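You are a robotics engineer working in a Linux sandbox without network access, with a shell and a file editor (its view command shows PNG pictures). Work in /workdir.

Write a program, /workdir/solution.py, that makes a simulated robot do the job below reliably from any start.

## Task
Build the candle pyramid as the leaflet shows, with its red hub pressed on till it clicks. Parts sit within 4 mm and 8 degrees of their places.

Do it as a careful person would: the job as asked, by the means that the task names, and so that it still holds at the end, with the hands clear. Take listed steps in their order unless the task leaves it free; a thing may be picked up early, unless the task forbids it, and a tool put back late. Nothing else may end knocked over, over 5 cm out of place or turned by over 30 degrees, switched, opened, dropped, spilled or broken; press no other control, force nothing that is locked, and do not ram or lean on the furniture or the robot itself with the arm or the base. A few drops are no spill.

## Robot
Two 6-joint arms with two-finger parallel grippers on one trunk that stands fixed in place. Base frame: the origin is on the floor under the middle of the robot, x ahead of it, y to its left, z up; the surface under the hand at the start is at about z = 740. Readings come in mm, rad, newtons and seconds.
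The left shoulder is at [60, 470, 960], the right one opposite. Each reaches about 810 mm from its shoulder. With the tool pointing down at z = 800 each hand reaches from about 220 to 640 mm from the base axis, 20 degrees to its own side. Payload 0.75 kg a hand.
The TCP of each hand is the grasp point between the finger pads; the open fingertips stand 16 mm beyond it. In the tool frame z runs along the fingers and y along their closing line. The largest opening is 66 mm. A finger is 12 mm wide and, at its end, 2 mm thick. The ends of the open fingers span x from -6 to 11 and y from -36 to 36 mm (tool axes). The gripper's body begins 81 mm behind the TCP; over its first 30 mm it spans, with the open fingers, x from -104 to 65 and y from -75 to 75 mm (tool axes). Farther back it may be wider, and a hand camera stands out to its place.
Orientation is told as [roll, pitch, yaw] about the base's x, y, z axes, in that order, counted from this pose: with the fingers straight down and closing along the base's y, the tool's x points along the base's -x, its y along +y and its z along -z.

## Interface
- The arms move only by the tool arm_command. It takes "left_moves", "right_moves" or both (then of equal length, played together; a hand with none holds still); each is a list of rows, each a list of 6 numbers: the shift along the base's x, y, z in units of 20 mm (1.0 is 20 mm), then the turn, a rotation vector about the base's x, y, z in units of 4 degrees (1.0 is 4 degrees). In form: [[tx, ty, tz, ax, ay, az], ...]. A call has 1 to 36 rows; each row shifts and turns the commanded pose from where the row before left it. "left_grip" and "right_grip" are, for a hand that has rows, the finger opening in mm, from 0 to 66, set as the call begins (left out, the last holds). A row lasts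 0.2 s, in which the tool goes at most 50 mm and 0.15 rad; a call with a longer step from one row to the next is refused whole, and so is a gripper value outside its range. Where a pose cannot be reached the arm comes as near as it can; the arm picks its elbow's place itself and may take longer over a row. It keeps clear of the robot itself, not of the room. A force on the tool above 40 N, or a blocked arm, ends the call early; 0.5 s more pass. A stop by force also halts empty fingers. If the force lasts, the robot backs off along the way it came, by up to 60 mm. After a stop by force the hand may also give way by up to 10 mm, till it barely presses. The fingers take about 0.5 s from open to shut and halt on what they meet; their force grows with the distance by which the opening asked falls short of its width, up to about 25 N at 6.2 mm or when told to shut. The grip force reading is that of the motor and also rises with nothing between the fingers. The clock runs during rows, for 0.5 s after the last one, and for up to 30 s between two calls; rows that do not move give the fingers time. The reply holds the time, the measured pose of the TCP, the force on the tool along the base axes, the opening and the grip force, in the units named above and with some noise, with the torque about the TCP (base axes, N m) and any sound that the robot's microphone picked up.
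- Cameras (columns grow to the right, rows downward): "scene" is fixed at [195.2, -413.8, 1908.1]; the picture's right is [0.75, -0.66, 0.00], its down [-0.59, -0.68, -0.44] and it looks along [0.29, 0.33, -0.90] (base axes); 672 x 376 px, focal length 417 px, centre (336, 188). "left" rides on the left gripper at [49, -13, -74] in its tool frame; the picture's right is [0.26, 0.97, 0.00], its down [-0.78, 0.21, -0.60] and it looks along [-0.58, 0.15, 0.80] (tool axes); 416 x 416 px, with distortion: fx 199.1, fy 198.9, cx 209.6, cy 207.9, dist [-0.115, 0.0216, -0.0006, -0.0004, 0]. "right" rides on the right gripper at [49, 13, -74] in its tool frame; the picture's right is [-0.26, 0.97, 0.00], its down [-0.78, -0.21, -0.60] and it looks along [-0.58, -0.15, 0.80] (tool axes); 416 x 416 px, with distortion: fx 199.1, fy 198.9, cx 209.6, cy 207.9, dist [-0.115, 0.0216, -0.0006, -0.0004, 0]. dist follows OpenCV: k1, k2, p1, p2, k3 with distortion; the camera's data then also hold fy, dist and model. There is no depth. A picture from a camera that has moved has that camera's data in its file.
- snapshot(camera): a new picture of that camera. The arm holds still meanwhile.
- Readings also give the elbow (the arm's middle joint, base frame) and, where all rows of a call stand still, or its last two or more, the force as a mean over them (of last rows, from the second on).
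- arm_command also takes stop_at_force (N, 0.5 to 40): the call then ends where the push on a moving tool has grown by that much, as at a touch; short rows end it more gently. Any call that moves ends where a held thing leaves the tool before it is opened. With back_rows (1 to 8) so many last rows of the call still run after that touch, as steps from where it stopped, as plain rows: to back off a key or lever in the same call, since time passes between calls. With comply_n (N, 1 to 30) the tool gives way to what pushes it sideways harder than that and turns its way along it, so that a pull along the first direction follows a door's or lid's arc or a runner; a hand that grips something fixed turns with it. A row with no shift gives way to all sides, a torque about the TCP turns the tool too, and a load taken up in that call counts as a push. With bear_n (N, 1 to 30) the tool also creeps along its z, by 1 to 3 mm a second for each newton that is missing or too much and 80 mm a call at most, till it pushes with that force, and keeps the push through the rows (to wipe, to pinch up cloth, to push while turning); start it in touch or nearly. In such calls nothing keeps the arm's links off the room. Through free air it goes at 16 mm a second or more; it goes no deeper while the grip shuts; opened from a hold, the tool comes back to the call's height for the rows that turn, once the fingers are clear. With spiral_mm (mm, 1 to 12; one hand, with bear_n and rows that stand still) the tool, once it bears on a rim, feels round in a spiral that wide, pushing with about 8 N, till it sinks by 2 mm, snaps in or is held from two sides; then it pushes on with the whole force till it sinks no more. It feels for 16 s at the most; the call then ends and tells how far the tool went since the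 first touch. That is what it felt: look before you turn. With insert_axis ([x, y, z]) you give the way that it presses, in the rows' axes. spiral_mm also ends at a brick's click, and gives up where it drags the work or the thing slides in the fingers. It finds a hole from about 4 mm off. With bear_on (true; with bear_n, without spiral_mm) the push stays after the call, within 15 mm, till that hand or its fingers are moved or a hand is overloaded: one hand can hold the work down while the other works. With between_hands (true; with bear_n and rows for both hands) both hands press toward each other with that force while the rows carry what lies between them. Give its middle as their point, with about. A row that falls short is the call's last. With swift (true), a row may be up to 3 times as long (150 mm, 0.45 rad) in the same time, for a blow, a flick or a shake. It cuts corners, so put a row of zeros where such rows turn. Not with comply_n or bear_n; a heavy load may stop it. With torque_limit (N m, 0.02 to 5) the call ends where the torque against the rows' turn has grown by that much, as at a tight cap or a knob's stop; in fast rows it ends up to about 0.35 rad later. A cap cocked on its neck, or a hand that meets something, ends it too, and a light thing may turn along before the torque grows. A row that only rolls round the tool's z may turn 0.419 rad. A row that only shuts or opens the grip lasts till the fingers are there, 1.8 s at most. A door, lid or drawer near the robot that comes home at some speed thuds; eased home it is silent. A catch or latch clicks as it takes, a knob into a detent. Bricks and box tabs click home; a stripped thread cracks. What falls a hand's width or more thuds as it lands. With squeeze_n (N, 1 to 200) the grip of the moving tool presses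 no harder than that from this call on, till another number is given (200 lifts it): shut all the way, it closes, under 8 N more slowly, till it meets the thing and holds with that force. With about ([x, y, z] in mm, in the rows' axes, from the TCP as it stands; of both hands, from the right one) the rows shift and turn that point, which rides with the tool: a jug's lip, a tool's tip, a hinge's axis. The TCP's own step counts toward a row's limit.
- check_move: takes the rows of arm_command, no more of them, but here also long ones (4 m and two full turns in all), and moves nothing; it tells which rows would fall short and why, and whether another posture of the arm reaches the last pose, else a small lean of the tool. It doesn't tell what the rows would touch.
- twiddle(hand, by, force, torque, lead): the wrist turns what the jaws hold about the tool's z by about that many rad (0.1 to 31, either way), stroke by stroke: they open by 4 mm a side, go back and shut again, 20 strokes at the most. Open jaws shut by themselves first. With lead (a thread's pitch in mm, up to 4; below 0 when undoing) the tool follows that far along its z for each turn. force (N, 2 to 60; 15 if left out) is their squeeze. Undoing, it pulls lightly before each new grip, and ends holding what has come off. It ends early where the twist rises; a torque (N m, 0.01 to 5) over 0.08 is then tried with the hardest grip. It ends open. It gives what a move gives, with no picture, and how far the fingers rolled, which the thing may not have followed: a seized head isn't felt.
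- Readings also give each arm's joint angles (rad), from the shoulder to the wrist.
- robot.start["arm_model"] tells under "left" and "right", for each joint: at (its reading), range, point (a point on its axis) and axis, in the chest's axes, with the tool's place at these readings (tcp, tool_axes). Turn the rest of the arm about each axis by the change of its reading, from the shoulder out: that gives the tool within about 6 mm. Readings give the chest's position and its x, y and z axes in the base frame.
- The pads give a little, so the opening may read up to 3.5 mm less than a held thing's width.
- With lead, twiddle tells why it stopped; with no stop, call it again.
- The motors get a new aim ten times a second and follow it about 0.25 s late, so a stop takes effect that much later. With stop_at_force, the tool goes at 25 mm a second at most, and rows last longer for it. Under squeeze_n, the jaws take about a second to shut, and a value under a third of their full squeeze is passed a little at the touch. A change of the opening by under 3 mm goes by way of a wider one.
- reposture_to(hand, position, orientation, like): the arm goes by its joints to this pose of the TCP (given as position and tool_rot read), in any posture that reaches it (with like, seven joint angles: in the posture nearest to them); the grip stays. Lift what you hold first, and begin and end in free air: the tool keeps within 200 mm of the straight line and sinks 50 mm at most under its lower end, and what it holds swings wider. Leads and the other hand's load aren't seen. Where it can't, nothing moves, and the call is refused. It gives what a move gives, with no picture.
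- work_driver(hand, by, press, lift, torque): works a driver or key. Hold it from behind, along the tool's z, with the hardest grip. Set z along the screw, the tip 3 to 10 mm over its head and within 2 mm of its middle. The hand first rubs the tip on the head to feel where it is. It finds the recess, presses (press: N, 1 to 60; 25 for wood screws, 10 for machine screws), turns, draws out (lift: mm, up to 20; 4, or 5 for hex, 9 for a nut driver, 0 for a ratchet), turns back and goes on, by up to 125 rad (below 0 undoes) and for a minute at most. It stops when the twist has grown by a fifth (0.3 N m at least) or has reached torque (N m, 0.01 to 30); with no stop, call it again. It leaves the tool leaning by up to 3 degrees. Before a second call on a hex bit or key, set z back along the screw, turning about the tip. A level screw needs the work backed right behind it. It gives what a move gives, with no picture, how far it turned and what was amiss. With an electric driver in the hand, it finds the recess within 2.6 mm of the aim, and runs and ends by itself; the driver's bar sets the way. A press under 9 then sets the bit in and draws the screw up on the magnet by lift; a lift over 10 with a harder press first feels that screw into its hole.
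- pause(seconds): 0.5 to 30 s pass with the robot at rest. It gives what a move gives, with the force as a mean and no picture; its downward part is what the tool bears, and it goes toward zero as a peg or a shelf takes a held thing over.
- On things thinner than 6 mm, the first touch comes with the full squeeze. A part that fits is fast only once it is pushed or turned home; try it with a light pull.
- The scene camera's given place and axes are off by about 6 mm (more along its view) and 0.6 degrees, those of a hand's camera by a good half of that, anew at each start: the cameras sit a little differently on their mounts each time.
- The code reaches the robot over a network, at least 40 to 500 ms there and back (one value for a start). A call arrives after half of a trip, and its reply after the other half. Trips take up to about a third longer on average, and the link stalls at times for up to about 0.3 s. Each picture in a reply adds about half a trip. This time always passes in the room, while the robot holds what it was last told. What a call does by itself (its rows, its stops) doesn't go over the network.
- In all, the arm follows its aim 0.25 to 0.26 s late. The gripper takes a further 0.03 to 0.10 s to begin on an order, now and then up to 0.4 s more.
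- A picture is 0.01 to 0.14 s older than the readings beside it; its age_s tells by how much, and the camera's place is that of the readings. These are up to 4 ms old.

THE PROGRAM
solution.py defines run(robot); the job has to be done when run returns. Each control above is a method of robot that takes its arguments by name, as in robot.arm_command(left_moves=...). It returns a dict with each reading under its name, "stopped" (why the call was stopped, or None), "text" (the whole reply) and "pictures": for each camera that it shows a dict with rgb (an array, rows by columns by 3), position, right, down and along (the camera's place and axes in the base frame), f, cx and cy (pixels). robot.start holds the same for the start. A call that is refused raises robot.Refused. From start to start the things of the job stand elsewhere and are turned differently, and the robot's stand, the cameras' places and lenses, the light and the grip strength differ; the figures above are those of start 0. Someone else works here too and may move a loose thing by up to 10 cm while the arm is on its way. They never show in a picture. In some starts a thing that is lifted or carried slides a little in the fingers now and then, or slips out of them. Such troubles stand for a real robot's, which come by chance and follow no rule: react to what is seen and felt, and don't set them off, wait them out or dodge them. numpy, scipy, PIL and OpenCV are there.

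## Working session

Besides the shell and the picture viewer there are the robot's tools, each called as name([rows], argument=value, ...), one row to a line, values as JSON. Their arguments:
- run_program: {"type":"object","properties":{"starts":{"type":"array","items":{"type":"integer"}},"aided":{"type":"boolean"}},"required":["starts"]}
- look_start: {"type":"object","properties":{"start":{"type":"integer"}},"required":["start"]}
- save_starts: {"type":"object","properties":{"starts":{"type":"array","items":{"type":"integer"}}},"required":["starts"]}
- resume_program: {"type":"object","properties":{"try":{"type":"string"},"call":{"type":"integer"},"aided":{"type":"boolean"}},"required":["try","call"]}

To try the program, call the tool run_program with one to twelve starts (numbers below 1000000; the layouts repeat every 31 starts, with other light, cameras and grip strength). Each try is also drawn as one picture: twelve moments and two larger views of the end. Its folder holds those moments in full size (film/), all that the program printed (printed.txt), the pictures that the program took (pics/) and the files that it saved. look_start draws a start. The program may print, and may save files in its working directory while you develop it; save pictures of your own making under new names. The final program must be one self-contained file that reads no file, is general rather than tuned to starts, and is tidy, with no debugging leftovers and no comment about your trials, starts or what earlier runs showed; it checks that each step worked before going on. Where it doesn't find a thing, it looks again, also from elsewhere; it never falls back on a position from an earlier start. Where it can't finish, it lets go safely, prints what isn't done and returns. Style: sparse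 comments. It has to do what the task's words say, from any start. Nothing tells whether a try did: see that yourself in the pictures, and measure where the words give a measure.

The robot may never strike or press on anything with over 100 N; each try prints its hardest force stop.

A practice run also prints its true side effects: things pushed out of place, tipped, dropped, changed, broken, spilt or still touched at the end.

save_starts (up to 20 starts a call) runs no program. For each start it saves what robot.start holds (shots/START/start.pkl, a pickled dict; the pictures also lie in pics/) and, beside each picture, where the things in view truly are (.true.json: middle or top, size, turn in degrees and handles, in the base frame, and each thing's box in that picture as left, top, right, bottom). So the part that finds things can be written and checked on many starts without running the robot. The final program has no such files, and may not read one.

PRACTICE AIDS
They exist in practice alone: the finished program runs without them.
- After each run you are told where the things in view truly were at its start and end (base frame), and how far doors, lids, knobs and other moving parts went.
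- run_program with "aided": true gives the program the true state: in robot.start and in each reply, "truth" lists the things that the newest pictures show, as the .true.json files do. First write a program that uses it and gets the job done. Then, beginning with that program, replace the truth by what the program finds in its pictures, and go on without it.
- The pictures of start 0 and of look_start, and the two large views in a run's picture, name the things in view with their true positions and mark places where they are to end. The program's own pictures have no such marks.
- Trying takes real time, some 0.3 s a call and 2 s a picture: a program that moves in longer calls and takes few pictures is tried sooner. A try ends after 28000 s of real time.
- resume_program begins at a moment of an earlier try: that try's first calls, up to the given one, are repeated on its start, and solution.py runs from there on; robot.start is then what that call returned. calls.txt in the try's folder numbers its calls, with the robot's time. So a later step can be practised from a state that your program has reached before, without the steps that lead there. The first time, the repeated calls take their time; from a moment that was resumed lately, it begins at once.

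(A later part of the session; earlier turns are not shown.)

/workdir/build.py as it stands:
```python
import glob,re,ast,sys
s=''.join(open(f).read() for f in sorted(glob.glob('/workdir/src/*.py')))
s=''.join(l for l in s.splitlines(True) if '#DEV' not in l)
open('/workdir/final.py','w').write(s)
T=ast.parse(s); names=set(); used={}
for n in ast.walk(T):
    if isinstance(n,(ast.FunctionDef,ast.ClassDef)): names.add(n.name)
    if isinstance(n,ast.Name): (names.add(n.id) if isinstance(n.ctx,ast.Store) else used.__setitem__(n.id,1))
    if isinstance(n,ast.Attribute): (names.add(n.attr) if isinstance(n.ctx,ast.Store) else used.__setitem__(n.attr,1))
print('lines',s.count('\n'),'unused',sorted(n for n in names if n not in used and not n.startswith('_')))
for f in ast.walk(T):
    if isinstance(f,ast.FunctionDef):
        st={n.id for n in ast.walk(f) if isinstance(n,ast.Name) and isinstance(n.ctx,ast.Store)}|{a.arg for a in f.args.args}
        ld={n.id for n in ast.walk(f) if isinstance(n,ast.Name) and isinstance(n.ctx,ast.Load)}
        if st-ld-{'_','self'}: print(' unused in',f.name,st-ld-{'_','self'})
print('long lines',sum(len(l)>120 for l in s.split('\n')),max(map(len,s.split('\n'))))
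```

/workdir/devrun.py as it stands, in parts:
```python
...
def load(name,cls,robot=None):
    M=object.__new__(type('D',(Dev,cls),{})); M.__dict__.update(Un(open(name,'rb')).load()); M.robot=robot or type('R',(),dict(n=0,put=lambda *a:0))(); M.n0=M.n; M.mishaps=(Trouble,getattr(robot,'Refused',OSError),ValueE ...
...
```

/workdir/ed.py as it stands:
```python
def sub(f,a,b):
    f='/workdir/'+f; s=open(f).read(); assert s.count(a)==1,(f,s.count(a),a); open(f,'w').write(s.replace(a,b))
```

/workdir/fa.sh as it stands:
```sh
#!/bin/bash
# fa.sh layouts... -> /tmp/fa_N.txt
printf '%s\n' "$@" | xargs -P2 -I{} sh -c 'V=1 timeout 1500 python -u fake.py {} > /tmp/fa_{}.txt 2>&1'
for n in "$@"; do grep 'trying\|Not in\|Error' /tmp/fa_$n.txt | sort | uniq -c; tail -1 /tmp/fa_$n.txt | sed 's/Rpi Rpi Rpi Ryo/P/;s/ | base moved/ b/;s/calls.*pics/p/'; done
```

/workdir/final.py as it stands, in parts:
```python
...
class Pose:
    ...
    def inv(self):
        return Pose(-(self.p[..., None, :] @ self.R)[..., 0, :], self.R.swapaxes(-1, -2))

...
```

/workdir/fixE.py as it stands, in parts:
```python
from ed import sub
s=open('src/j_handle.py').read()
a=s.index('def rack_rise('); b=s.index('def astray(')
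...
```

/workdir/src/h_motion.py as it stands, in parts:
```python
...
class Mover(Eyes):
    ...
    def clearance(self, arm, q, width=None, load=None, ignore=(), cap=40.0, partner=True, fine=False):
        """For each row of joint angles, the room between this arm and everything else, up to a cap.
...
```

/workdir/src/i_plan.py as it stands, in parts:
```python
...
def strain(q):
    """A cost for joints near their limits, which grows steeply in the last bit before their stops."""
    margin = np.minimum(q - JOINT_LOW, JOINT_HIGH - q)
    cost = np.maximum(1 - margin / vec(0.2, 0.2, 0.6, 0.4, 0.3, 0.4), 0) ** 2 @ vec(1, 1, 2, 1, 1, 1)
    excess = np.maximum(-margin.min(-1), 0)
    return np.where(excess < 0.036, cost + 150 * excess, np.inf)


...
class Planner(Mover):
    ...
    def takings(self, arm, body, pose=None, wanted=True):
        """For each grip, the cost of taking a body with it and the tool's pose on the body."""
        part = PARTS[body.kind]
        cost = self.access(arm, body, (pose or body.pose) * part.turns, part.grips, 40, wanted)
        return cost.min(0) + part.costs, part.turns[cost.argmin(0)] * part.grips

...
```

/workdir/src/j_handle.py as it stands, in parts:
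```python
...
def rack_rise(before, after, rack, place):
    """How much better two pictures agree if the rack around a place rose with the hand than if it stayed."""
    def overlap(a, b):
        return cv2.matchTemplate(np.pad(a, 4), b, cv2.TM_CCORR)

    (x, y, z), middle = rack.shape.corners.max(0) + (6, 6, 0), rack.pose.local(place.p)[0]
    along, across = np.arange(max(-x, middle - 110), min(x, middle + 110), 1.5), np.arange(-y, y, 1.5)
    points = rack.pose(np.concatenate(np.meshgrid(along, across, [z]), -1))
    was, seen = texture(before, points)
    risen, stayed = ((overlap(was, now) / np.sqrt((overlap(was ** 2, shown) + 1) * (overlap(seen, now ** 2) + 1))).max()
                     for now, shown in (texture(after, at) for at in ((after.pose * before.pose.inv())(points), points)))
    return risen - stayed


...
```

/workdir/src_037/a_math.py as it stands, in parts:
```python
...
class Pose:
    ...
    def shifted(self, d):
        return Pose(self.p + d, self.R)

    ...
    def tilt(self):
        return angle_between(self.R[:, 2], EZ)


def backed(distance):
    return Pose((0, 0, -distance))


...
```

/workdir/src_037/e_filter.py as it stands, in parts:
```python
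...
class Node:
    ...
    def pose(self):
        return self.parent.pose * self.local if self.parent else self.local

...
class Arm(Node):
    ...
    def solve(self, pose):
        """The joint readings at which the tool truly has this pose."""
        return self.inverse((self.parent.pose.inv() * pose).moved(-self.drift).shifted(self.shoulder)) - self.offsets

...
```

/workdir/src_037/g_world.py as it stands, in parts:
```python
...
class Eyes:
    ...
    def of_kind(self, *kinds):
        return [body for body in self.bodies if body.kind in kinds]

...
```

```bash
cd /workdir && cat src/c_parts.py && cat t57.py && cat devrun.py | head -60 && time ./fa.sh 3 17
```

```text
# ---------------------------------------------------------------- the parts (mm, z up as they stand)

PIXEL_ORIGIN = -0.5


def ring(radius, first, count=3):
    return [radius * level(first * DEG + 2 * np.pi * k / count)[:2] for k in range(count)]


PILLAR_HOLES, CUPS = ring(70, 90), ring(79.5, 30)
BASE = Shape(
    Lathe([(0, 0, WOOD), (97, 0), (100, 3), (100, 14.5), (96, 20), (0, 20)]),
    Lathe([(8.8, 20, BRASS), (8.8, 40), (5.4, 40, DARK), (0, 40)]),
    *[spot(4, 20, xy) for xy in PILLAR_HOLES],
    *[Lathe([(15.3, 20, BRASS), (16, 22), (9.3, 22), (9.3, 36.5), (7.5, 36.5, DARK), (0, 36.5)], xy) for xy in CUPS])
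PILLAR = Shape(Lathe([(0, 0, CREAM), (2.4, 0), (3.9, 3), (3.9, 12), (8, 12), (8, 31), (7.1, 35), (7.1, 80),
                      (7.9, 81, RED), (7.9, 93, CREAM), (7.1, 94), (7.1, 139), (8, 143), (8, 162), (3.9, 162),
                      (3.9, 171), (2.4, 174), (0, 174)]))
YOKE = Shape(
    Lathe([(0, 0, GREEN), (15.6, 0), (15.6, 10), (6.8, 10, DARK), (0, 10)]),
    *[Lathe([(0, 0, GREEN), (11.8, 0), (11.8, 10), (5.9, 10, DARK), (0, 10)], xy) for xy in PILLAR_HOLES],
    *[box((12, 62), (-6.8, 6.8), (0.5, 9.4), GREEN, Pose(R=rot_z(heading(xy)))) for xy in PILLAR_HOLES])
TREE_HOLES = ring(34, 0)
TURNTABLE = Shape(
    Lathe([(0, 0, BRASS), (3, 0), (3.8, 1), (3.8, 24), (0, 24)]),
    Lathe([(0, 24, CREAM), (52, 24), (52, 27, RED), (52, 33.7, CREAM), (52, 37), (0, 37)]),
    Lathe([(0, 37, CREAM), (7, 37), (7, 101.5), (6, 104), (7.3, 116), (4.7, 124.4), (0, 124.4)]),
    Lathe([(0, 124.4, BRASS), (3.7, 124.4), (3.7, 196), (2.3, 196), (2.3, 205), (1, 208), (0, 208)]),
    *[spot(7.2, 37, xy) for xy in TREE_HOLES])
TREE = Shape(Lathe([(0, 0, CREAM), (5.8, 0), (6.8, 1), (6.8, 16, GREEN), (14, 16), (14, 23.6), (6.5, 34), (11, 34),
                    (4, 47.5), (8, 47.5), (0.6, 64), (0, 64)]))
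CANDLE = Shape(Lathe([(0, 0, RED), (6.1, 0), (7, 1.3), (7, 68), (2.9, 75), (0, 75)]))
SLOTS = [Pose(R=rot_z(k * np.pi / 3)) * Pose((21.1, 0, 28)) for k in range(6)]
HUB = Shape(Lathe([(0, 0, RED), (29, 0), (32, 2.2), (32, 26.8), (31.3, 28), (0, 28)]),
            *[box((-4.55, 4.55), (-3.05, 3.05), (-0.1, 0.05), DARK, slot) for slot in SLOTS])
BLADE = [(x, side * y, z) for x, y in ((33.3, 5.8), (102.6, 21.2), (107.1, 19.6), (110.3, 15.3))
         for side in (-1, 1) for z in (-1.25, 1.25)]
VANE = Shape(
    box((-5.7, 38.5), (-4.3, 4.3), (0, 9.2), CREAM), box((-4.4, 4.4), (-2.95, 2.95), (-16.4, 0), CREAM),
    Convex(Pose((0, 0, 4.8), rot_x(35 * DEG))(BLADE), CREAM))
# A lying vane looks much the same on its other face, with its tab up.
OVERTURNED = Pose((110, 0, 4.7), rot_x(35 * DEG) @ rot_y(-4 * DEG) @ rot_x(145 * DEG)) * Pose((-110, 0, -4.7))
RACKS = {kind: Shape(box((-x / 2, x / 2), (-y / 2, y / 2), (0, z), RACK))
         for kind, x, y, z in (("pillar", 252, 64, 26), ("candle", 296, 44, 16), ("vane", 300, 53, 24))}
ROW_MIDDLES = dict(pillar=-55.3, candle=-80.0)
LEAFLET = Shape(box((0, 3), (-210, 210), (0, 297), PALE, Pose(R=rot_y(30 * DEG))))


PAD = vec(3.3, 0, 16)


@functools.lru_cache(16)
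def fingers(width):
    blade = vec((-1.5, 0, 16), (8.05, 0, 16), (-1.5, 2.55, 16), (8.05, 2.55, 16),
                (-21.9, 5.7, -40), (19.5, 5.7, -40), (-21.9, 26.7, -40), (19.5, 26.7, -40))
    return Shape(*[Convex((blade + EY * width / 2) * (1, side, 1), BLACK) for side in (-1, 1)])


@functools.lru_cache(16)
def hand_body(width):
    root = vec((-22.5, 5, -39), (21, 5, -39), (-22.5, 27, -39), (21, 28, -39),
               (-30, 6, -56), (29, 6, -52), (-30, 30, -56), (29, 31, -52),
               (-28, 6, -74), (24, 6, -74), (-28, 29, -74), (24, 29, -74))
    return Shape(*[Convex((root + EY * width / 2) * (1, side, 1), BLACK) for side in (-1, 1)],
                 box((-30, 22), (-77, 77), (-97, -72), BLACK), box((-36, 22), (-30, 30), (-230, -97), BLACK),
                 box((-114, -36), (-25, 25), (-136, -97), BLACK))


@functools.lru_cache(16)
def hand_balls(width):
    """The gripper as balls (x, y, z, radius), with a margin that grows away from the fingertips."""
    balls = [(52, y, -79, 19) for y in (-13, 13)]
    balls += [(32, 0, -86, 14), (-52, 0, -124, 18), (-10, 0, -115, 38), (-10, 0, -152, 42)]
    balls += [(x, y, -84, 19) for x in (-17, 8) for y in np.linspace(-64, 64, 7)]
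    balls += [(x, y, -116, 24) for x in (-97, -76) for y in (-11, 11)]
    for back in (1.8, 7, 14, 24, 36, 51, 68):
        r = min(1.4 + 0.18 * back, 14)
        balls += [(x, side * (width / 2 + min(0.1 * back, 6) + r), 16 - back, r) for side in (-1, 1)
                  for x in np.linspace(-1.5 - 0.365 * back + 0.8 * r, 8.05 + 0.25 * back - 0.8 * r, 3)]
    return np.array(balls)


CAMERA_BODY = Shape(box((26, 70), (-34, 34), (-104, -62), BLACK))
UPPER_LINK = Shape(box((-45, 45), (-45, 45), (0, 345), BLACK))
LOWER_LINK = Shape(box((-42, 42), (-42, 42), (-100, 300), BLACK))
STAND_EDGE = 183, 843
STAND = Shape(box((-400, STAND_EDGE[0]), (-640, 640), (TABLE_Z, STAND_EDGE[1]), ANY),
              *[Lathe([(0, 836, ANY), (105, 836), (75, 900), (60, 1010), (0, 1010)], (60, y)) for y in (-470, 470)])
"plan view of checkpoints: run:ck ..."
from devrun import *
ims=[]
for a in sys.argv[1:]:
    run,n=a.split(':'); M=load(f'runs/{run}/ck_{n}.pkl',Builder); ims.append(plan([(b.shape,b.pose) for b in M.bodies if b.shape],a))
sheet(ims,cols=2)
from dev import *
import traceback,contextlib,re
def slim(r):
    r=dict(r)
    if r.get('pictures'): r['pictures']={n:{k:v for k,v in d.items() if k!='rgb'} for n,d in r['pictures'].items()}
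    return r
class Logged:
    def __init__(s,rb):
        s.rb=rb; s.truth=None; s.start=rb.start; s.Refused=rb.Refused; s.n=0; s.f=open('log.pks','wb'); s.put(('start',None,slim(rb.start)))
    def put(s,x): pickle.dump(x,s.f); s.f.flush()
    def __getattr__(s,n):
        def f(**k):
            if s.n>1450: raise RuntimeError('call cap')
            r=getattr(s.rb,n)(**k); s.n+=1; s.truth=r.get('truth') or s.truth; s.put((n,k,slim(r))); return r
        return f
def pr(P): return (np.array(P.p),np.array(P.R))
class Dev:
    "mixin: records the estimate after each picture"
    def record(s,pic):
        s.robot.put(('pic',s.robot.n,dict(name=pic.name,pose=pr(pic.pose),white=pic.white,tag=getattr(s,'tag',''),
            bodies=[(b.kind,SHAPES.index(b.shape) if b.shape in SHAPES else None,pr(b.pose),b.lost,getattr(b.parent,'name',getattr(b.parent,'kind',None))) for b in s.bodies],
            arms={k:(pr(a.pose),a.width,a.q) for k,a in s.arms.items()},
            fits={(s.bodies.index(b) if b in s.bodies else b.name):(f.count,f.support,getattr(f,'surprise',-1),pr(f.pose),f.outline.flat.astype('f4') if f.count else None) for b,f in pic.fits.items()})))
    def study(s,pic,*a,**k):
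        super().study(pic,*a,**k); s.record(pic)
    def discover(s,pic,*a,**k):
        was=[pic.fits.get(b) for b in s.bodies]; t=time.process_time(); super().discover(pic,*a,**k); s.record(pic)
        print(s.robot.n,pic.name,'discover %.1fs'%(time.process_time()-t),[(b.kind,RESTS.index(pic.fits[b].rest),*b.pose.p[:2].round().astype(int).tolist(),round(float(pic.fits[b].support),2)) for b,w in zip(s.bodies,was) if pic.fits.get(b) is not w and hasattr(pic.fits[b],'rest')],'unsure',' '.join(b.kind[:2]+'%.1f'%b.trust*bool(b.shape) for b in s.bodies if not b.sure))
    def save(s,name):
        d=dict(s.__dict__,n=s.robot.n+s.__dict__.get('n0',0)); d.pop('robot'); Pk(open(name,'wb')).dump(d)
    def checkpoint(s):
        n=s.robot.n+s.__dict__.get('n0',0); s.save(f'ck_{n}.pkl'); print('== checkpoint',n,'t=%.0f'%s.last['time'],'cpu %.0f'%time.process_time())
    def log(s,*a):
        print(s.robot.n,*[x/U6 if getattr(x,'shape',0)==(6,) else round(float(x),2) if isinstance(x,float) else x for x in a])
    def report(s,arm,host,seat,what):
        b=arm.held; X=(host.pose*seat).inv()*b.pose; J=s.known.relative(host,b); sg=np.sqrt(np.diag(J@s.known.cov@J.T))[:3]
        T=getattr(s.robot,'truth',None) or []; T=T.get('things',[]) if isinstance(T,dict) else T
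        def off(b):
            c=b.pose(b.shape.centre); d=[np.array(t['centre'])-c for t in T if b.kind in t['name'].split()[-1]]
            return min(d,key=norm) if d else None
        g,g0=off(b),off(s.base)
        if g is not None and g0 is not None and 2.2<norm(g-g0)<40: what+=' OFF%s'%(g-g0).round(0)
        s.log(what,X.p.round(1),'tilt',(X.R[:2,2]/DEG).round(1),*['yaw %.1f'%(heading(X.R[:,0])/DEG)]*(b.kind in('yoke','vane')),'sig %.1f'%sg.max(),'Fz',arm.force[2],s.fitnote,s.hear())
        s.fitnote=''
    fitnote=''
    def reach(s,arm,goal,tolerance=0.8,point=(0,0,0),*a,**k):
        s.errs=[]; s.want=goal(point),point; super().reach(arm,goal,tolerance,point,*a,**k); s.fitnote+=' e'+'>'.join('%.1f'%e for e in s.errs); s.want=None
    want=None
    def slide(s,arm,*a,**k):
        r=super().slide(arm,*a,**k)
        if s.want: s.errs.append(norm(arm.pose(s.want[1])-s.want[0]))
        return r
    def hear(s):
        r=s.last; ks=[k for k in r if not k.startswith(('left','right','chest')) and k not in ('stopped','text','truth','pictures','time','taken','arm_model','stops so far')]
        return ' '.join('%s=%r'%(k,r[k]) for k in ks)+' '.join(l for l in r['text'].split('\n') if re.search('click|thud|sound|heard|crack',l))+(str(r['stopped']) if r['stopped'] else '')
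    def look(s,name,*a,**k):
        p=super().look(name,*a,**k); s.fitnote=s.fitnote[-45:]+' %s:'%name[0].upper()+','.join('%s%d/%d'%(getattr(b,'kind','f')[:2],f.count,f.support*100) for b,f in p.fits.items() if f.count)[:60]; return p
    def call(s,c,**k):
        r=super().call(c,**k); h=s.hear()
        if h or 'out of reach' in r['text']: s.log('!!',h,'OUT OF REACH'*('out of reach' in r['text']))
3 Lba down Rtu Ltr T40 Ltr Ltr down Ltr P Lca Rca Lca Lca Rhu Lva Lva Lva Lva Lva T-60 Lva b 19 p 289 t 1016 cpu 25
17 Rba down Rtu Rtr Ltr Ltr P Lca Rca Lca Lca Rhu Rva T-20 Rva Lva down Rva Lva down Rva Lva down Lva T180 T40 Lva b 85 p 302 t 1104 cpu 26
real	0m27.698s
user	0m52.989s
sys	0m0.720s
```

```bash
cd /workdir && cat > t102.py <<'E'
from devrun import *
M=load('runs/037_start388/ck_607.pkl',Builder)
for b in M.of_kind('candle','rack'): print(b.kind,b.pose.p.round(1),round(b.pose.tilt()/DEG),b.pose.R[:,2].round(2),b.lost,bool(b.seat))
b=[b for b in M.of_kind('candle') if not b.seat][0]
part=PARTS['candle']
for arm in M.arms.values():
    tools=(b.pose*part.turns)[:,None]*part.grips
    q=arm.solve(tools); s=strain(q)
    ok=np.isfinite(s)
    print(arm.name,ok.sum(),ok.size)
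    if ok.any():
        room=M.clearance(arm,q[ok],part.opening,False,[b],12,False,True)
        print(np.sort(room)[::-1][:10].round(1))
        st=[tools*backed(45),tools.shifted(EZ*40)]
        for t in st: print('  ',np.isfinite(strain(arm.solve(t)))[ok].sum())
    print(M.takings(arm,b)[0].min())
E
python t102.py; sed -n 1,140p src/h_motion.py
```

```text
rack [426.1 239.3 739.3] 0 [ 0.01 -0.    1.  ] False False
rack [258.  227.4 737.3] 0 [ 0. -0.  1.] False False
rack [ 478.1 -336.3  739.6] 0 [ 0. -0.  1.] False False
candle [250.6 263.  756.9] 89 [-0.17 -0.99  0.01] False False
candle [ 466.  -133.7  762.6] 1 [-0.    0.01  1.  ] False True
candle [448.5   2.8 763. ] 0 [0.01 0.01 1.  ] False True
left 239 528
[ -6.1  -6.3  -8.5  -8.5 -10.2 -11.2 -11.9 -12.1 -13.1 -13.8]
   215
   235
inf
right 46 528
[-22.4 -23.1 -31.9 -34.2 -34.5 -35.1 -35.2 -35.3 -35.3 -35.7]
   46
   46
inf


# ---------------------------------------------------------------- moving

JOINT_COST = vec(450, 450, 350, 170, 200, 130)
OPEN = 66


class Trouble(Exception):
    """A step that did not work and has to be tried in another way."""


def within_limits(q):
    return ((q > JOINT_LOW) & (q < JOINT_HIGH)).all(-1)


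def joint_line(a, b, step):
    count = int(norm((b - a) * JOINT_COST) / step) + 1
    return a + (b - a) * np.arange(1, count + 1)[:, None] / count


class Mover(Eyes):
    def __init__(self, robot):
        super().__init__(robot)
        self.random = np.random.default_rng(0)
        self.last = robot.start
        self.floor, self.heard = TABLE_Z, ""
        self.unrest = 0.0
        self.table = np.zeros((1, 3))

    def other(self, arm):
        return self.arms[OTHER[arm.name]]

    def call(self, control, **arguments):
        self.last = getattr(self.robot, control)(**arguments)
        self.heard += str(self.last.get("heard") or "")
        for arm in self.arms.values():
            arm.read(self.last)
        return self.last

    def check_holds(self):
        for arm in self.arms.values():
            body = arm.held
            if body and arm.width < min(0.4 * PARTS[body.kind].thickness, 4):
                arm.held = None
                self.lose(body)
                raise Trouble(f"the {body.kind} slipped out")
            if arm.slipping:
                arm.held_width, body.slid = arm.width, True
                raise Trouble(f"the {body.kind} slid in the fingers")

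    def look(self, name, bodies=None):
        pic = self.develop(name, self.robot.snapshot(camera=name)["pictures"][name])
        self.study(pic, bodies)
        pic.hiders = self.scene(name, without=self.of_kind("rack"))
        return pic

    def distances(self, points, far, ignore):
        """How far each point is from the things and the robot's stand, exact up to its own limit."""
        solids = [(body.shape, body.pose) for body in self.bodies if body.shape and body not in ignore]
        low, high = points.min(0) - 100, points.max(0) + 100
        for shape, pose in solids + [(STAND, Pose())]:
            centre = pose(shape.centre)
            if norm(centre - np.clip(centre, low, high)) < shape.radius:
                d = points - centre
                near = np.flatnonzero(np.einsum("ij,ij->i", d, d) < np.maximum(shape.radius + far, 0) ** 2)
                far[near] = shape.distance(pose.local(points[near]), far[near])
        return far

    def clearance(self, arm, q, width=None, load=None, ignore=(), cap=40.0, partner=True, fine=False):
        """For each row of joint angles, the room between this arm and everything else, up to a cap.

        For fine work the fingertips' room counts several times, since their place is known best.
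        """
        if load is None and arm.held:
            load = arm.held.shape, arm.held.local
        centres, radii = arm.balls(q, arm.width if width is None else width, load)
        points, radii = centres.reshape(-1, 3), np.tile(radii, len(q))
        other = self.other(arm)
        far = np.minimum(points[:, 2] - self.floor, cap + radii)
        far = self.distances(points, far, [*ignore, arm.held, partner or other.held])
        if partner:
            low, high = points.min(0) - 100, points.max(0) + 100
            theirs, sizes = other.balls(other.q[None], other.width)
            for centre, size in zip(theirs[0][sizes > 5], sizes[sizes > 5] + 20):
                if norm(centre - np.clip(centre, low, high)) < size:
                    d = points - centre
                    far = np.minimum(far, np.sqrt(np.einsum("ij,ij->i", d, d)) - size)
        return ((far - radii) * (np.maximum(7 / radii, 1) if fine else 1)).reshape(len(q), -1).min(1)

    def play(self, arm, path, free=True, settle=1, **options):
        """Runs one arm along a path of joint readings; tells whether it ran to the end."""
        start = arm.settled()
        rows = [row.tolist() for row in arm.rows(path)] + [[0] * 6] * settle
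        for first in range(0, len(rows), 36):
            reply = self.call("arm_command", **{arm.name + "_moves": rows[first:first + 36]}, **options)
            if reply["stopped"] or "out of reach" in reply["text"] or arm.slipping:
                arm.sag, arm.aim, arm.way = arm.SAG.copy(), arm.q + arm.SAG, np.zeros(6)
                arm.command = arm.read_pose(arm.aim)
                arm.lead_cov[:, 0, 0] += 0.01 ** 2
                self.check_holds()
                arm.balked.append(arm.q)
                return False
        self.check_holds()
        if free and not arm.pressing:
            arm.learn_lead(start)
        return True

    def grip(self, arm, width, **options):
        return self.call("arm_command", **{arm.name + "_moves": [[0] * 6], arm.name + "_grip": float(width)}, **options)

    def line(self, arm, goal, step):
        """Joint readings along the straight way to a pose."""
        start = arm.pose_at(arm.settled())
        twist = start.twist_to(goal)
        count = int(max(norm(twist[:3]), 250 * norm(twist[3:])) / step) + 1
        path = np.array([arm.solve(start.moved(twist * k / count)) for k in range(1, count + 1)])
        if (np.abs(np.diff([arm.q, *path], axis=0)) > 1).any() or (path[:, 2] < 0.3).any():
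            raise Trouble("out of reach")
        return path

    def slide(self, arm, goal, step=20, **options):
        return self.play(arm, self.line(arm, goal, step), **options)

    def reach(self, arm, goal, tolerance=0.8, point=(0, 0, 0), step=15, weights=vec(1, 1, 1)):
        """Slides to a pose and corrects until a point of the tool is there."""
        for k in range(7):
            off, askew = norm((arm.pose(point) - goal(point)) * weights), norm(rotvec(arm.pose.R @ goal.R.T))
            if off < tolerance * (1 + 0.15 * k) and askew < DEG or k and arm.pressing:
                break
            if not self.slide(arm, goal, step):
                raise Trouble("the arm was stopped")

    def lower(self, arm, goal, step, wobble=0.0, settle=1):
        """Slides into contact; the wrist may circle meanwhile to work a peg into its hole."""
        path = self.line(arm, goal, step)
        phase = np.arange(len(path)) * 1.1
        size = wobble / HAND * np.minimum(np.arange(len(path))[::-1] / 3, 1)
        sideways = size * np.sin(phase) / np.sin(path[:, 4])
        path[:, 3:] += np.column_stack([sideways, size * np.cos(phase), -sideways * np.cos(path[:, 4])])
```

```bash
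cd /workdir && python build.py && grep -n '#' final.py | grep -v '# -----' ; grep -n 'print(\|open(\|import \|self.log\|self.tag\|checkpoint\|truth' final.py; awk 'length>120' final.py; sed -n 1,30p final.py
```

```text
lines 2756 unused ['run']
long lines 1 121
386:# A lying vane looks much the same on its other face, with its tab up.
439:# Clusters of each material: weight, then mean and spread of colour_features, with the table taken as white.
711:                # Blur and lighting widen or narrow a whole outline a little; that offset is left free.
840:        # The command leads each joint by its sag, and by its friction in the direction of travel.
1076:    # After a fall: lying on the table, or propped on something.
1150:            # Near the table's edges, a strip of floor looks like a rack in its shadow.
1780:        # A vane may be let go a little rolled, since it sinks back.
2434:            # Fingers that hold a part too low keep it from going home; it is let go and checked.
2652:        # A seat beyond one arm's reach can be filled by the other arm from a seat that both reach.
7:import contextlib
8:import functools
9:import itertools
11:import cv2
12:import numpy as np
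13:from scipy.spatial import ConvexHull
2735:                print(f"{self.next_step() or 'last look'}: {trouble}; trying again")
2750:        print("Not in place: " + ", ".join(missing) if missing else "The pyramid is built.")
                     for now, shown in (texture(after, at) for at in ((after.pose * before.pose.inv())(points), points)))
"""Builds the candle pyramid with two soft arms.

Every part has a 3D model whose outline is fitted to the pictures.  One Kalman filter holds the poses of all parts
and the errors of both arms, so each picture also calibrates the robot.  While one hand sets a part, the other
watches from the side.
"""
import contextlib
import functools
import itertools

import cv2
import numpy as np
from scipy.spatial import ConvexHull

DEG = np.pi / 180
QUARTERS = np.arange(4) * np.pi / 2
EX, EY, EZ = np.eye(3)
TABLE_Z = 740.0
HANDS = ("left", "right")
OTHER = {"left": "right", "right": "left"}
norm = np.linalg.norm
cv2.setNumThreads(1)


# ---------------------------------------------------------------- poses

def vec(*values):
    return np.array(values, float)
```

```bash
cd /workdir && sed -n 140,345p src/h_motion.py
```

```text
        path[:, 3:] += np.column_stack([sideways, size * np.cos(phase), -sideways * np.cos(path[:, 4])])
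        return self.play(arm, path, free=False, settle=settle)

    def relax(self, arm):
        """Takes the strain out of an arm that presses on something."""
        arm.aim, arm.way = arm.q + arm.sag, np.zeros(6)
        self.play(arm, [arm.q], free=False, settle=0)

    def route(self, arm, goal, margin=25):
        """Corners of a free way through joint space: out of the clutter at both ends, and over it between them."""
        ends = np.array([arm.q, goal])
        room, tools = self.clearance(arm, ends), arm.pose_at(ends)

        def free(*corners):
            q = np.vstack([joint_line(a, b, 15) for a, b in zip(corners, corners[1:])])
            steps = norm((q[:, None] - ends) * JOINT_COST, axis=2)
            need = np.minimum((np.minimum(room * 0.7, room) - 1 + 0.04 * steps).min(1), margin)
            floor = np.minimum((tools.p[:, 2] - 15 + 0.08 * steps).min(1), TABLE_Z + 170)
            return (arm.pose_at(q).p[:, 2] >= floor).all() and (self.clearance(arm, q, cap=margin + 1) >= need).all()

        if free(*ends):
            return [goal]
        sides = []
        for end, tool in zip(ends, tools):
            ways = -tool.R[:, 2], arm.shoulder - tool.p, tool.p - self.base.pose.p
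            back, home, away = (unit(way * (1, 1, 0)) for way in ways)
            outs = [arm.solve(tool.shifted(EZ * up + far * way)) for up, far, way in (
                (70, 0, back), (50, 45, back), (10, 50, back), (30, 0, back), (140, 0, back), (60, 100, back),
                (40, 70, home), (100, 120, home), (30, 50, away), (110, 80, away), (15, 30, away))]
            outs = [out for out in outs if within_limits(out) and np.abs(out - end).max() < 1 and free(end, out)]
            sides.append([[end, out] for out in outs] + [[end]])
        for attempt in range(200):
            mine, theirs = sides[attempt % 2], sides[1 - attempt % 2]
            if attempt < 8:
                way, step = mine[0], vec(0, -0.18, 0, 0, 0, 0) * (attempt // 2)
            else:
                way = mine[self.random.integers(len(mine))]
                step = (arm.ready - way[-1]) * self.random.uniform(-0.2, 1) + self.random.normal(0, 0.2, 6)
                step *= self.random.uniform(0.2, 1)
            corner = np.clip(way[-1] + step, JOINT_LOW, JOINT_HIGH)
            if free(way[-1], corner):
                mine.append(way + [corner])
                for other in (theirs[-1], min(theirs, key=lambda other: norm((other[-1] - corner) * JOINT_COST))):
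                    if free(corner, other[-1]):
                        way = (mine[-1] + other[::-1])[::1 - 2 * (attempt % 2)]
                        for k in range(len(way) - 2, 0, -1):
                            if free(way[k - 1], way[k + 1]):
                                del way[k]
                        return way[1:]
        return None

    def travel(self, arm, goal, **options):
        """Goes to a posture; the other arm makes way if need be."""
        other = self.other(arm)
        (mine,), sizes = arm.balls(goal[None], OPEN)
        (theirs,), their_sizes = other.balls(other.q[None], OPEN)
        apart = (norm(mine[:, None] - theirs, axis=2) - sizes[:, None] - their_sizes).min()
        corners = apart > 70 and self.route(arm, goal)
        if not corners:
            self.park(other)
            corners = self.route(arm, goal)
        self.follow(arm, corners, **options)

    def follow(self, arm, corners, **options):
        if not corners:
            raise Trouble("no free way")
        path = [arm.q]
        for corner in corners:
            path += [*joint_line(path[-1], corner, 42), corner]
        if not self.play(arm, np.array(path[1:]), **options):
            raise Trouble("the arm was stopped")

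    def park(self, arm):
        """Takes an arm to its rest; the other one goes first if it is in the way."""
        if np.abs(arm.q - arm.ready).max() > 0.1:
            other, corners = self.other(arm), self.route(arm, arm.ready)
            if not corners:
                self.follow(other, self.route(other, other.ready))
            self.follow(arm, corners or self.route(arm, arm.ready))

    def viewpoints(self, arm, target, distances, slopes, azimuths=np.arange(0, 360, 15) * DEG):
        """Joint angles at which the hand's camera faces a point, with the distance and direction of each view."""
        distance, slope, azimuth, roll = combinations(distances, slopes, azimuths, np.arange(-180, 180, 30) * DEG)
        sight = unit(vec(-0.22, 0, 1))
        R = tool_axes(azimuth, np.pi / 2 - slope, roll)
        direction = R[..., 2]
        R = R @ turn_onto(sight, EZ)
        q = arm.solve(Pose(target - direction * distance[:, None] - R @ arm.camera.local.p, R))
        ok = within_limits(q)
        return q[ok], distance[ok], direction[ok]

    def travel_to_best(self, arm, q, cost, room=30):
        """Goes to the cheapest of these postures that is free and can be got to."""
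        q = q[np.argsort(cost + norm((q - arm.q) * JOINT_COST, axis=1) / 1500)[:600]]
        for first in range(0, len(q), 50):
            batch = q[first:first + 50]
            for goal in batch[self.clearance(arm, batch, OPEN) > room][:2]:
                corners = self.route(arm, goal)
                if corners:
                    return self.follow(arm, corners, **{arm.name + "_grip": OPEN})
        raise Trouble("no place for the camera")

    def view(self, arm, target, distance, slope, azimuth=None):
        """Takes the hand's camera as near to the given view as it can get."""
        slopes = slope + vec(0, -15, 15, -30, 30) * DEG
        q, distances, directions = self.viewpoints(arm, target, distance * vec(1, 1.3, 1.7, 2.3), slopes)
        cost = np.log(distances / distance) * 1.5 + np.abs(np.arcsin(-directions[:, 2]) - slope)
        if azimuth is not None:
            cost += np.abs(wrap(np.arctan2(directions[:, 1], directions[:, 0]) - azimuth)) * np.cos(slope)
        self.travel_to_best(arm, q, cost)

    def in_sight(self, arm, q, points):
        """How well the hand's camera sees each point from each posture, from 0 to 1."""
        cameras = arm.pose_at(q) * arm.camera.local
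        local = cameras.inv()(points)
        rays = points - cameras.p[:, None]
        x, _, z = np.moveaxis(arm.pose_at(q).inv()(points) - arm.camera.local.p, -1, 0)
        below_fingers = x > -0.5 * z
        ahead, up = STAND_EDGE[0] - cameras.p[:, :1], STAND_EDGE[1] - cameras.p[:, 2:]
        past_stand = (ahead < 0) | (rays[..., 2] * ahead > rays[..., 0] * up)
        framed = np.abs(local[..., :2]).max(-1) < local[..., 2]
        return (below_fingers & framed & past_stand) * np.clip(2.6 - norm(rays, axis=2) / 220, 0, 1)

    def search(self, bodies, views):
        """Takes pictures from one place after another until these bodies are surely known."""
        grid = np.column_stack(combinations(np.arange(200, 740, 40.0), np.arange(-700, 600, 40.0), [TABLE_Z + 20]))
        need = np.ones(len(grid))
        kinds = [kind for kind in COUNTS if any(body.kind == kind for body in bodies)]
        for _ in range(views):
            unsure = [body for body in bodies if not body.sure]
            if not unsure:
                break
            unseen = {body.kind for body in unsure if body.lost} - {"leaflet"}
            self.floor = max([TABLE_Z] + [rest.top for rest in RESTS if rest.kind in unseen])
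            weight = need * (0.02 + any(body.lost for body in unsure))
            for body in unsure:
                clues = [rack for rack in self.of_kind("rack") if rack.shape is RACKS.get(body.kind, False)]
                if body.kind == "rack":
                    clues = [vane for vane in self.of_kind("vane") if vane.sure and vane.pose.tilt() < 8 * DEG]
                for clue in [body] if body.shape else clues:
                    off = norm(grid - clue.pose(clue.shape.centre), axis=1) / (100 if body.lost else 30)
                    weight += need ** 0.3 * 3 * np.exp(-0.5 * off ** 2)
            options = []
            for arm in self.arms.values():
                if not arm.held:
                    targets = grid[self.random.choice(len(grid), 12, p=weight ** 2 / (weight ** 2).sum())]
                    q = np.vstack([self.viewpoints(arm, at, vec(300, 400), vec(50, 70) * DEG)[0] for at in targets])
                    q = self.random.permutation(q)[:500]
                    q = q[(arm.pose_at(q).p[:, 2] > self.floor + 50) & (arm.pose_at(q).p[:, 1] * arm.sign < 0)]
                    if len(q):
                        options.append((arm, q, -2 * np.log(self.in_sight(arm, q, grid) @ weight + 1e-3)))
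            try:
                arm, q, cost = min(options, key=lambda option: option[2].min())
                self.travel_to_best(arm, q, cost)
                need *= 1 - 0.75 * self.in_sight(arm, arm.q[None], grid)[0]
                self.discover(self.look(arm.name), kinds)
            except (Trouble, ValueError):
                self.floor = TABLE_Z
                for arm in self.arms.values():
                    self.park(arm)
        self.floor = TABLE_Z

    def survey(self):
        """Finds all things: the large ones from the scene camera, then the rest from the hands' cameras."""
        self.floor = max(rest.top for rest in RESTS if rest.kind != "leaflet")
        for name, arm in self.arms.items():
            self.study(self.develop(name, self.robot.start["pictures"][name]))
            self.play(arm, [arm.q - vec(0, 0.12, 0, 0, 0, 0)])
            self.park(arm)
        self.discover(self.look("scene"), LANDMARKS)
        for arm in self.arms.values():
            self.view(arm, vec(450, -50, TABLE_Z) if self.base.lost else self.base.pose.p, 350, 60 * DEG)
            self.discover(self.look(arm.name))
            self.park(arm)
        self.search(self.of_kind("base", "leaflet", *STEPS), 9)
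        self.search(self.bodies, 2)
        if not all(body.sure for body in self.of_kind(*STEPS)):
            self.thorough = True
            self.search(self.of_kind(*STEPS), 8)
        self.place_racks()
        self.search(self.of_kind("rack"), 5)
        known = [body.pose(body.shape.corners)[:, :2] for body in self.bodies if body.sure]
        if known:
            self.table = ConvexHull(np.vstack(known)).equations

    def place_racks(self):
        """A row of pillars or candles tells where its rack is, even where little of the rack shows."""
        for kind, middle in ROW_MIDDLES.items():
            row = sorted((body.pose.p * (1, 1, 0) for body in self.of_kind(kind) if body.sure), key=lambda p: -p[1])
            if len(row) == 3 and abs(norm(row[2] - row[0]) - 90) < 8:
                pose = Pose(row[1] + EZ * TABLE_Z, rot_z(heading(row[2] - row[0]))) * Pose((-middle, 0, 0))
                rack = min(self.of_kind("rack"), key=lambda rack:
                           rack.trust - (rack.shape is RACKS[kind]) - 2 * (norm(rack.pose.p - pose.p) < 70))
                if rack.lost or rack.shape is not RACKS[kind] or norm(rack.pose.p - pose.p) > 12:
                    self.log("rack placed", kind, rack.pose.p.round(), pose.p.round(), rack.trust)  #DEV
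                    rack.put(None, pose, variances((5, 5, 1), (0.3, 0.3, 2)))
                    rack.shape, rack.trust = RACKS[kind], 0.4
                for other in self.of_kind("rack"):
                    if other is not rack and other.shape is rack.shape:
                        other.shape, other.trust = RACKS["vane"], -0.1
                        other.loosen(variances((20, 20, 0), 0))
```

```bash
cd /workdir && python - <<'E'
from ed import sub
sub('src/j_handle.py','''    (x, y, z), middle = rack.shape''','''    def likeness(at):
        now, shown = texture(after, at)
        return (overlap(was, now) / np.sqrt((overlap(was ** 2, shown) + 1) * (overlap(seen, now ** 2) + 1))).max()

    (x, y, z), middle = rack.shape''')
sub('src/j_handle.py','''    risen, stayed = ((overlap(was, now) / np.sqrt((overlap(was ** 2, shown) + 1) * (overlap(seen, now ** 2) + 1))).max()
                     for now, shown in (texture(after, at) for at in ((after.pose * before.pose.inv())(points), points)))
    return risen - stayed
''','''    return likeness((after.pose * before.pose.inv())(points)) - likeness(points)
''')
E
python build.py; cat t101.py | head -30; time python t101.py 2>&1 | tail -8; sed -n 1,80p fake.py
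```

```text
lines 2758 unused ['run']
long lines 0 120
from devrun import *
import types
o=[]
for d in Un(open('rackpairs.pkl','rb')).load():
    if d['rack'] is None: continue
    for p,s in ((d['before'],d['s0']),(d['after'],d['s1'])): p.rgb=p.rgb.astype(np.float32); p.hiders=s
    o.append((round(float(rack_rise(d['before'],d['after'],types.SimpleNamespace(shape=RACKS[d['kind']],pose=d['rack']),d['place'])),2),d['name']))
print(sorted(o)[::-1][:8])
[(0.69, 'POS'), (-0.14, '395:370'), (-0.18, '402:417'), (-0.21, '402:341'), (-0.21, '376:429'), (-0.23, '376:510'), (-0.3, '401:492'), (-0.32, '399:495')]
"fake.py layouts...: the whole job with a perfect kinematic robot and no pictures"
from devrun import *
import types
class Fake:
    class Refused(Exception): pass
    def __init__(s,start): s.start=start; s.n=0; s.t=0; s.r=dict(start,stopped=None,text=''); s.truth=None
    def put(s,x): pass
    def arm_command(s,**k):
        s.n+=1; M=s.M
        for h in HANDS:
            if h+'_moves' in k:
                a=M.arms[h]; s.t+=.2*len(k[h+'_moves'])+.9; assert len(k[h+'_moves'])<=36
                q=a.aim-a.sag-a.way*a.friction if np.abs(k[h+'_moves']).any() else a.q
                s.r[h+'_joint angles']=np.insert(q,2,0)
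                if h+'_grip' in k: s.r[h+'_width']=k[h+'_grip'] or (4.6 if M.want_kind=='vane' and M.tab else PARTS[M.want_kind].thickness)*('squeeze_n' in k)
        s.r['heard']='snap' if M.want_kind=='hub' and M.tag.startswith('set') and M.heard_ok() else None; s.r['time']=s.t
        return dict(s.r)
import dev; dev.rack_rise=lambda *a:False
class Sim(Dev,Builder):
    want_kind=None; tag=''; pics=0
    def heard_ok(s): b=s.of_kind('hub')[0]; return s.rotor.pose.local(b.pose.p)[2]<196
    def pick(s,arm,body,grip): s.want_kind=body.kind; s.ops.append(arm.name[0].upper()+body.kind[:2]); super().pick(arm,body,grip)
    tab=False
    def clasp(s,arm,body,grip): s.tab=grip.R[2,2]>.55; s.ops[-1]+='*'*bool(body.kind=='vane' and abs(grip.R[1,1])<.999); return super().clasp(arm,body,grip)
    def hand_over(s,a): s.ops.append('HAND'); super().hand_over(a)
    def turn_rotor(s,a): s.ops.append('T%d'%round(a/DEG)); s.want_kind='turntable'; super().turn_rotor(a)
    def put_down(s,a,p): s.ops.append('down'); super().put_down(a,p)
    def look(s,*a): s.pics+=1; return types.SimpleNamespace(fits={})
    def discover(s,*a): pass
    def survey(s):
        for a in s.arms.values(): s.park(a)
        s.place_racks(); s.table=ConvexHull(np.vstack([b.pose(b.shape.corners)[:,:2] for b in s.bodies if b.sure])).equations
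    def shove(s,arm,body,*a): z0=body.local.p[2]; s.ops.append('SHOVE'+arm.name[0]); s.want_kind='vane'; super().shove(arm,body,*a); body.local=Pose((*body.local.p[:2],z0),body.local.R); body.trust=.8
    def search(s,bodies,*a):
        for b in bodies: b.trust=.8
    def checkpoint(s):
        d=dict(s.__dict__,n=0); d.pop('robot'); d.pop('survey',0); d['r']=s.robot.r; Pk(open(f'/tmp/fk_{s.lay}_{len(s.ops)}.pkl','wb')).dump(d)
    def report(s,*a): pass
    def push(s,arm,seat,goal,wobble):
        h=(s.host(arm.held.kind).pose*seat).local((goal*arm.held.local).p)[2]
        return super().push(arm,seat,goal.shifted(EZ*max(-h,0)),wobble)
    def route(s,arm,goal,*a):
        r=super().route(arm,goal,*a)
        if not r and V:
            print('NOWAY',s.tag,arm.name,'held' if arm.held else '',[f.name for f in traceback.extract_stack()[-5:-1]],arm.q,goal,s.clearance(arm,np.array([arm.q,goal])),arm.pose.p.round(),arm.pose_at(goal).p.round(),'other',s.other(arm).pose.p.round())
            d=dict(s.__dict__,n=0,goal=goal,armname=arm.name); d.pop('robot'); d.pop('survey',0); d['r']=s.robot.r; Pk(open(f'/tmp/nw_{s.lay}_{s.robot.n}.pkl','wb')).dump(d)
        return r
    def hear(s): return ''
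    def log(s,*a):
        if V: Dev.log(s,*a)
def world(n):
    S=pickle.load(open(f'/workdir/shots/{n}/start.pkl','rb')); rb=Fake(S); M=Sim(rb); rb.M=M; M.ops=[]; M.lay=n
    f=f'/workdir/shots/{n}/world.pkl'
    for b,(k,sh,x) in zip(M.bodies,pickle.load(open(f,'rb'))):
        if sh is not None: b.shape=SHAPES[sh]; b.local=Pose(*x); b.trust=.8
    return M
def again(n,k):
    M=object.__new__(Sim); M.__dict__.update(Un(open(f'/tmp/fk_{n}_{k}.pkl','rb')).load()); M.robot=Fake(M.r); M.robot.M=M; M.survey=lambda:0; return M
V=os.environ.get('V')
if __name__=='__main__':
    for n in sys.argv[1:]:
        M=again(*n.split(':')) if ':' in n else world(n); t=time.process_time(); b0=M.base.pose.p
        try: M.build(); M.finish()
        except Exception: traceback.print_exc()
        print(n,' '.join(M.ops),'| base moved %d calls %d pics %d t %d cpu %d'%(norm(M.base.pose.p-b0),M.robot.n,M.pics,M.robot.t,time.process_time()-t),flush=True)
real	0m2.578s
user	0m2.172s
sys	0m0.381s
```

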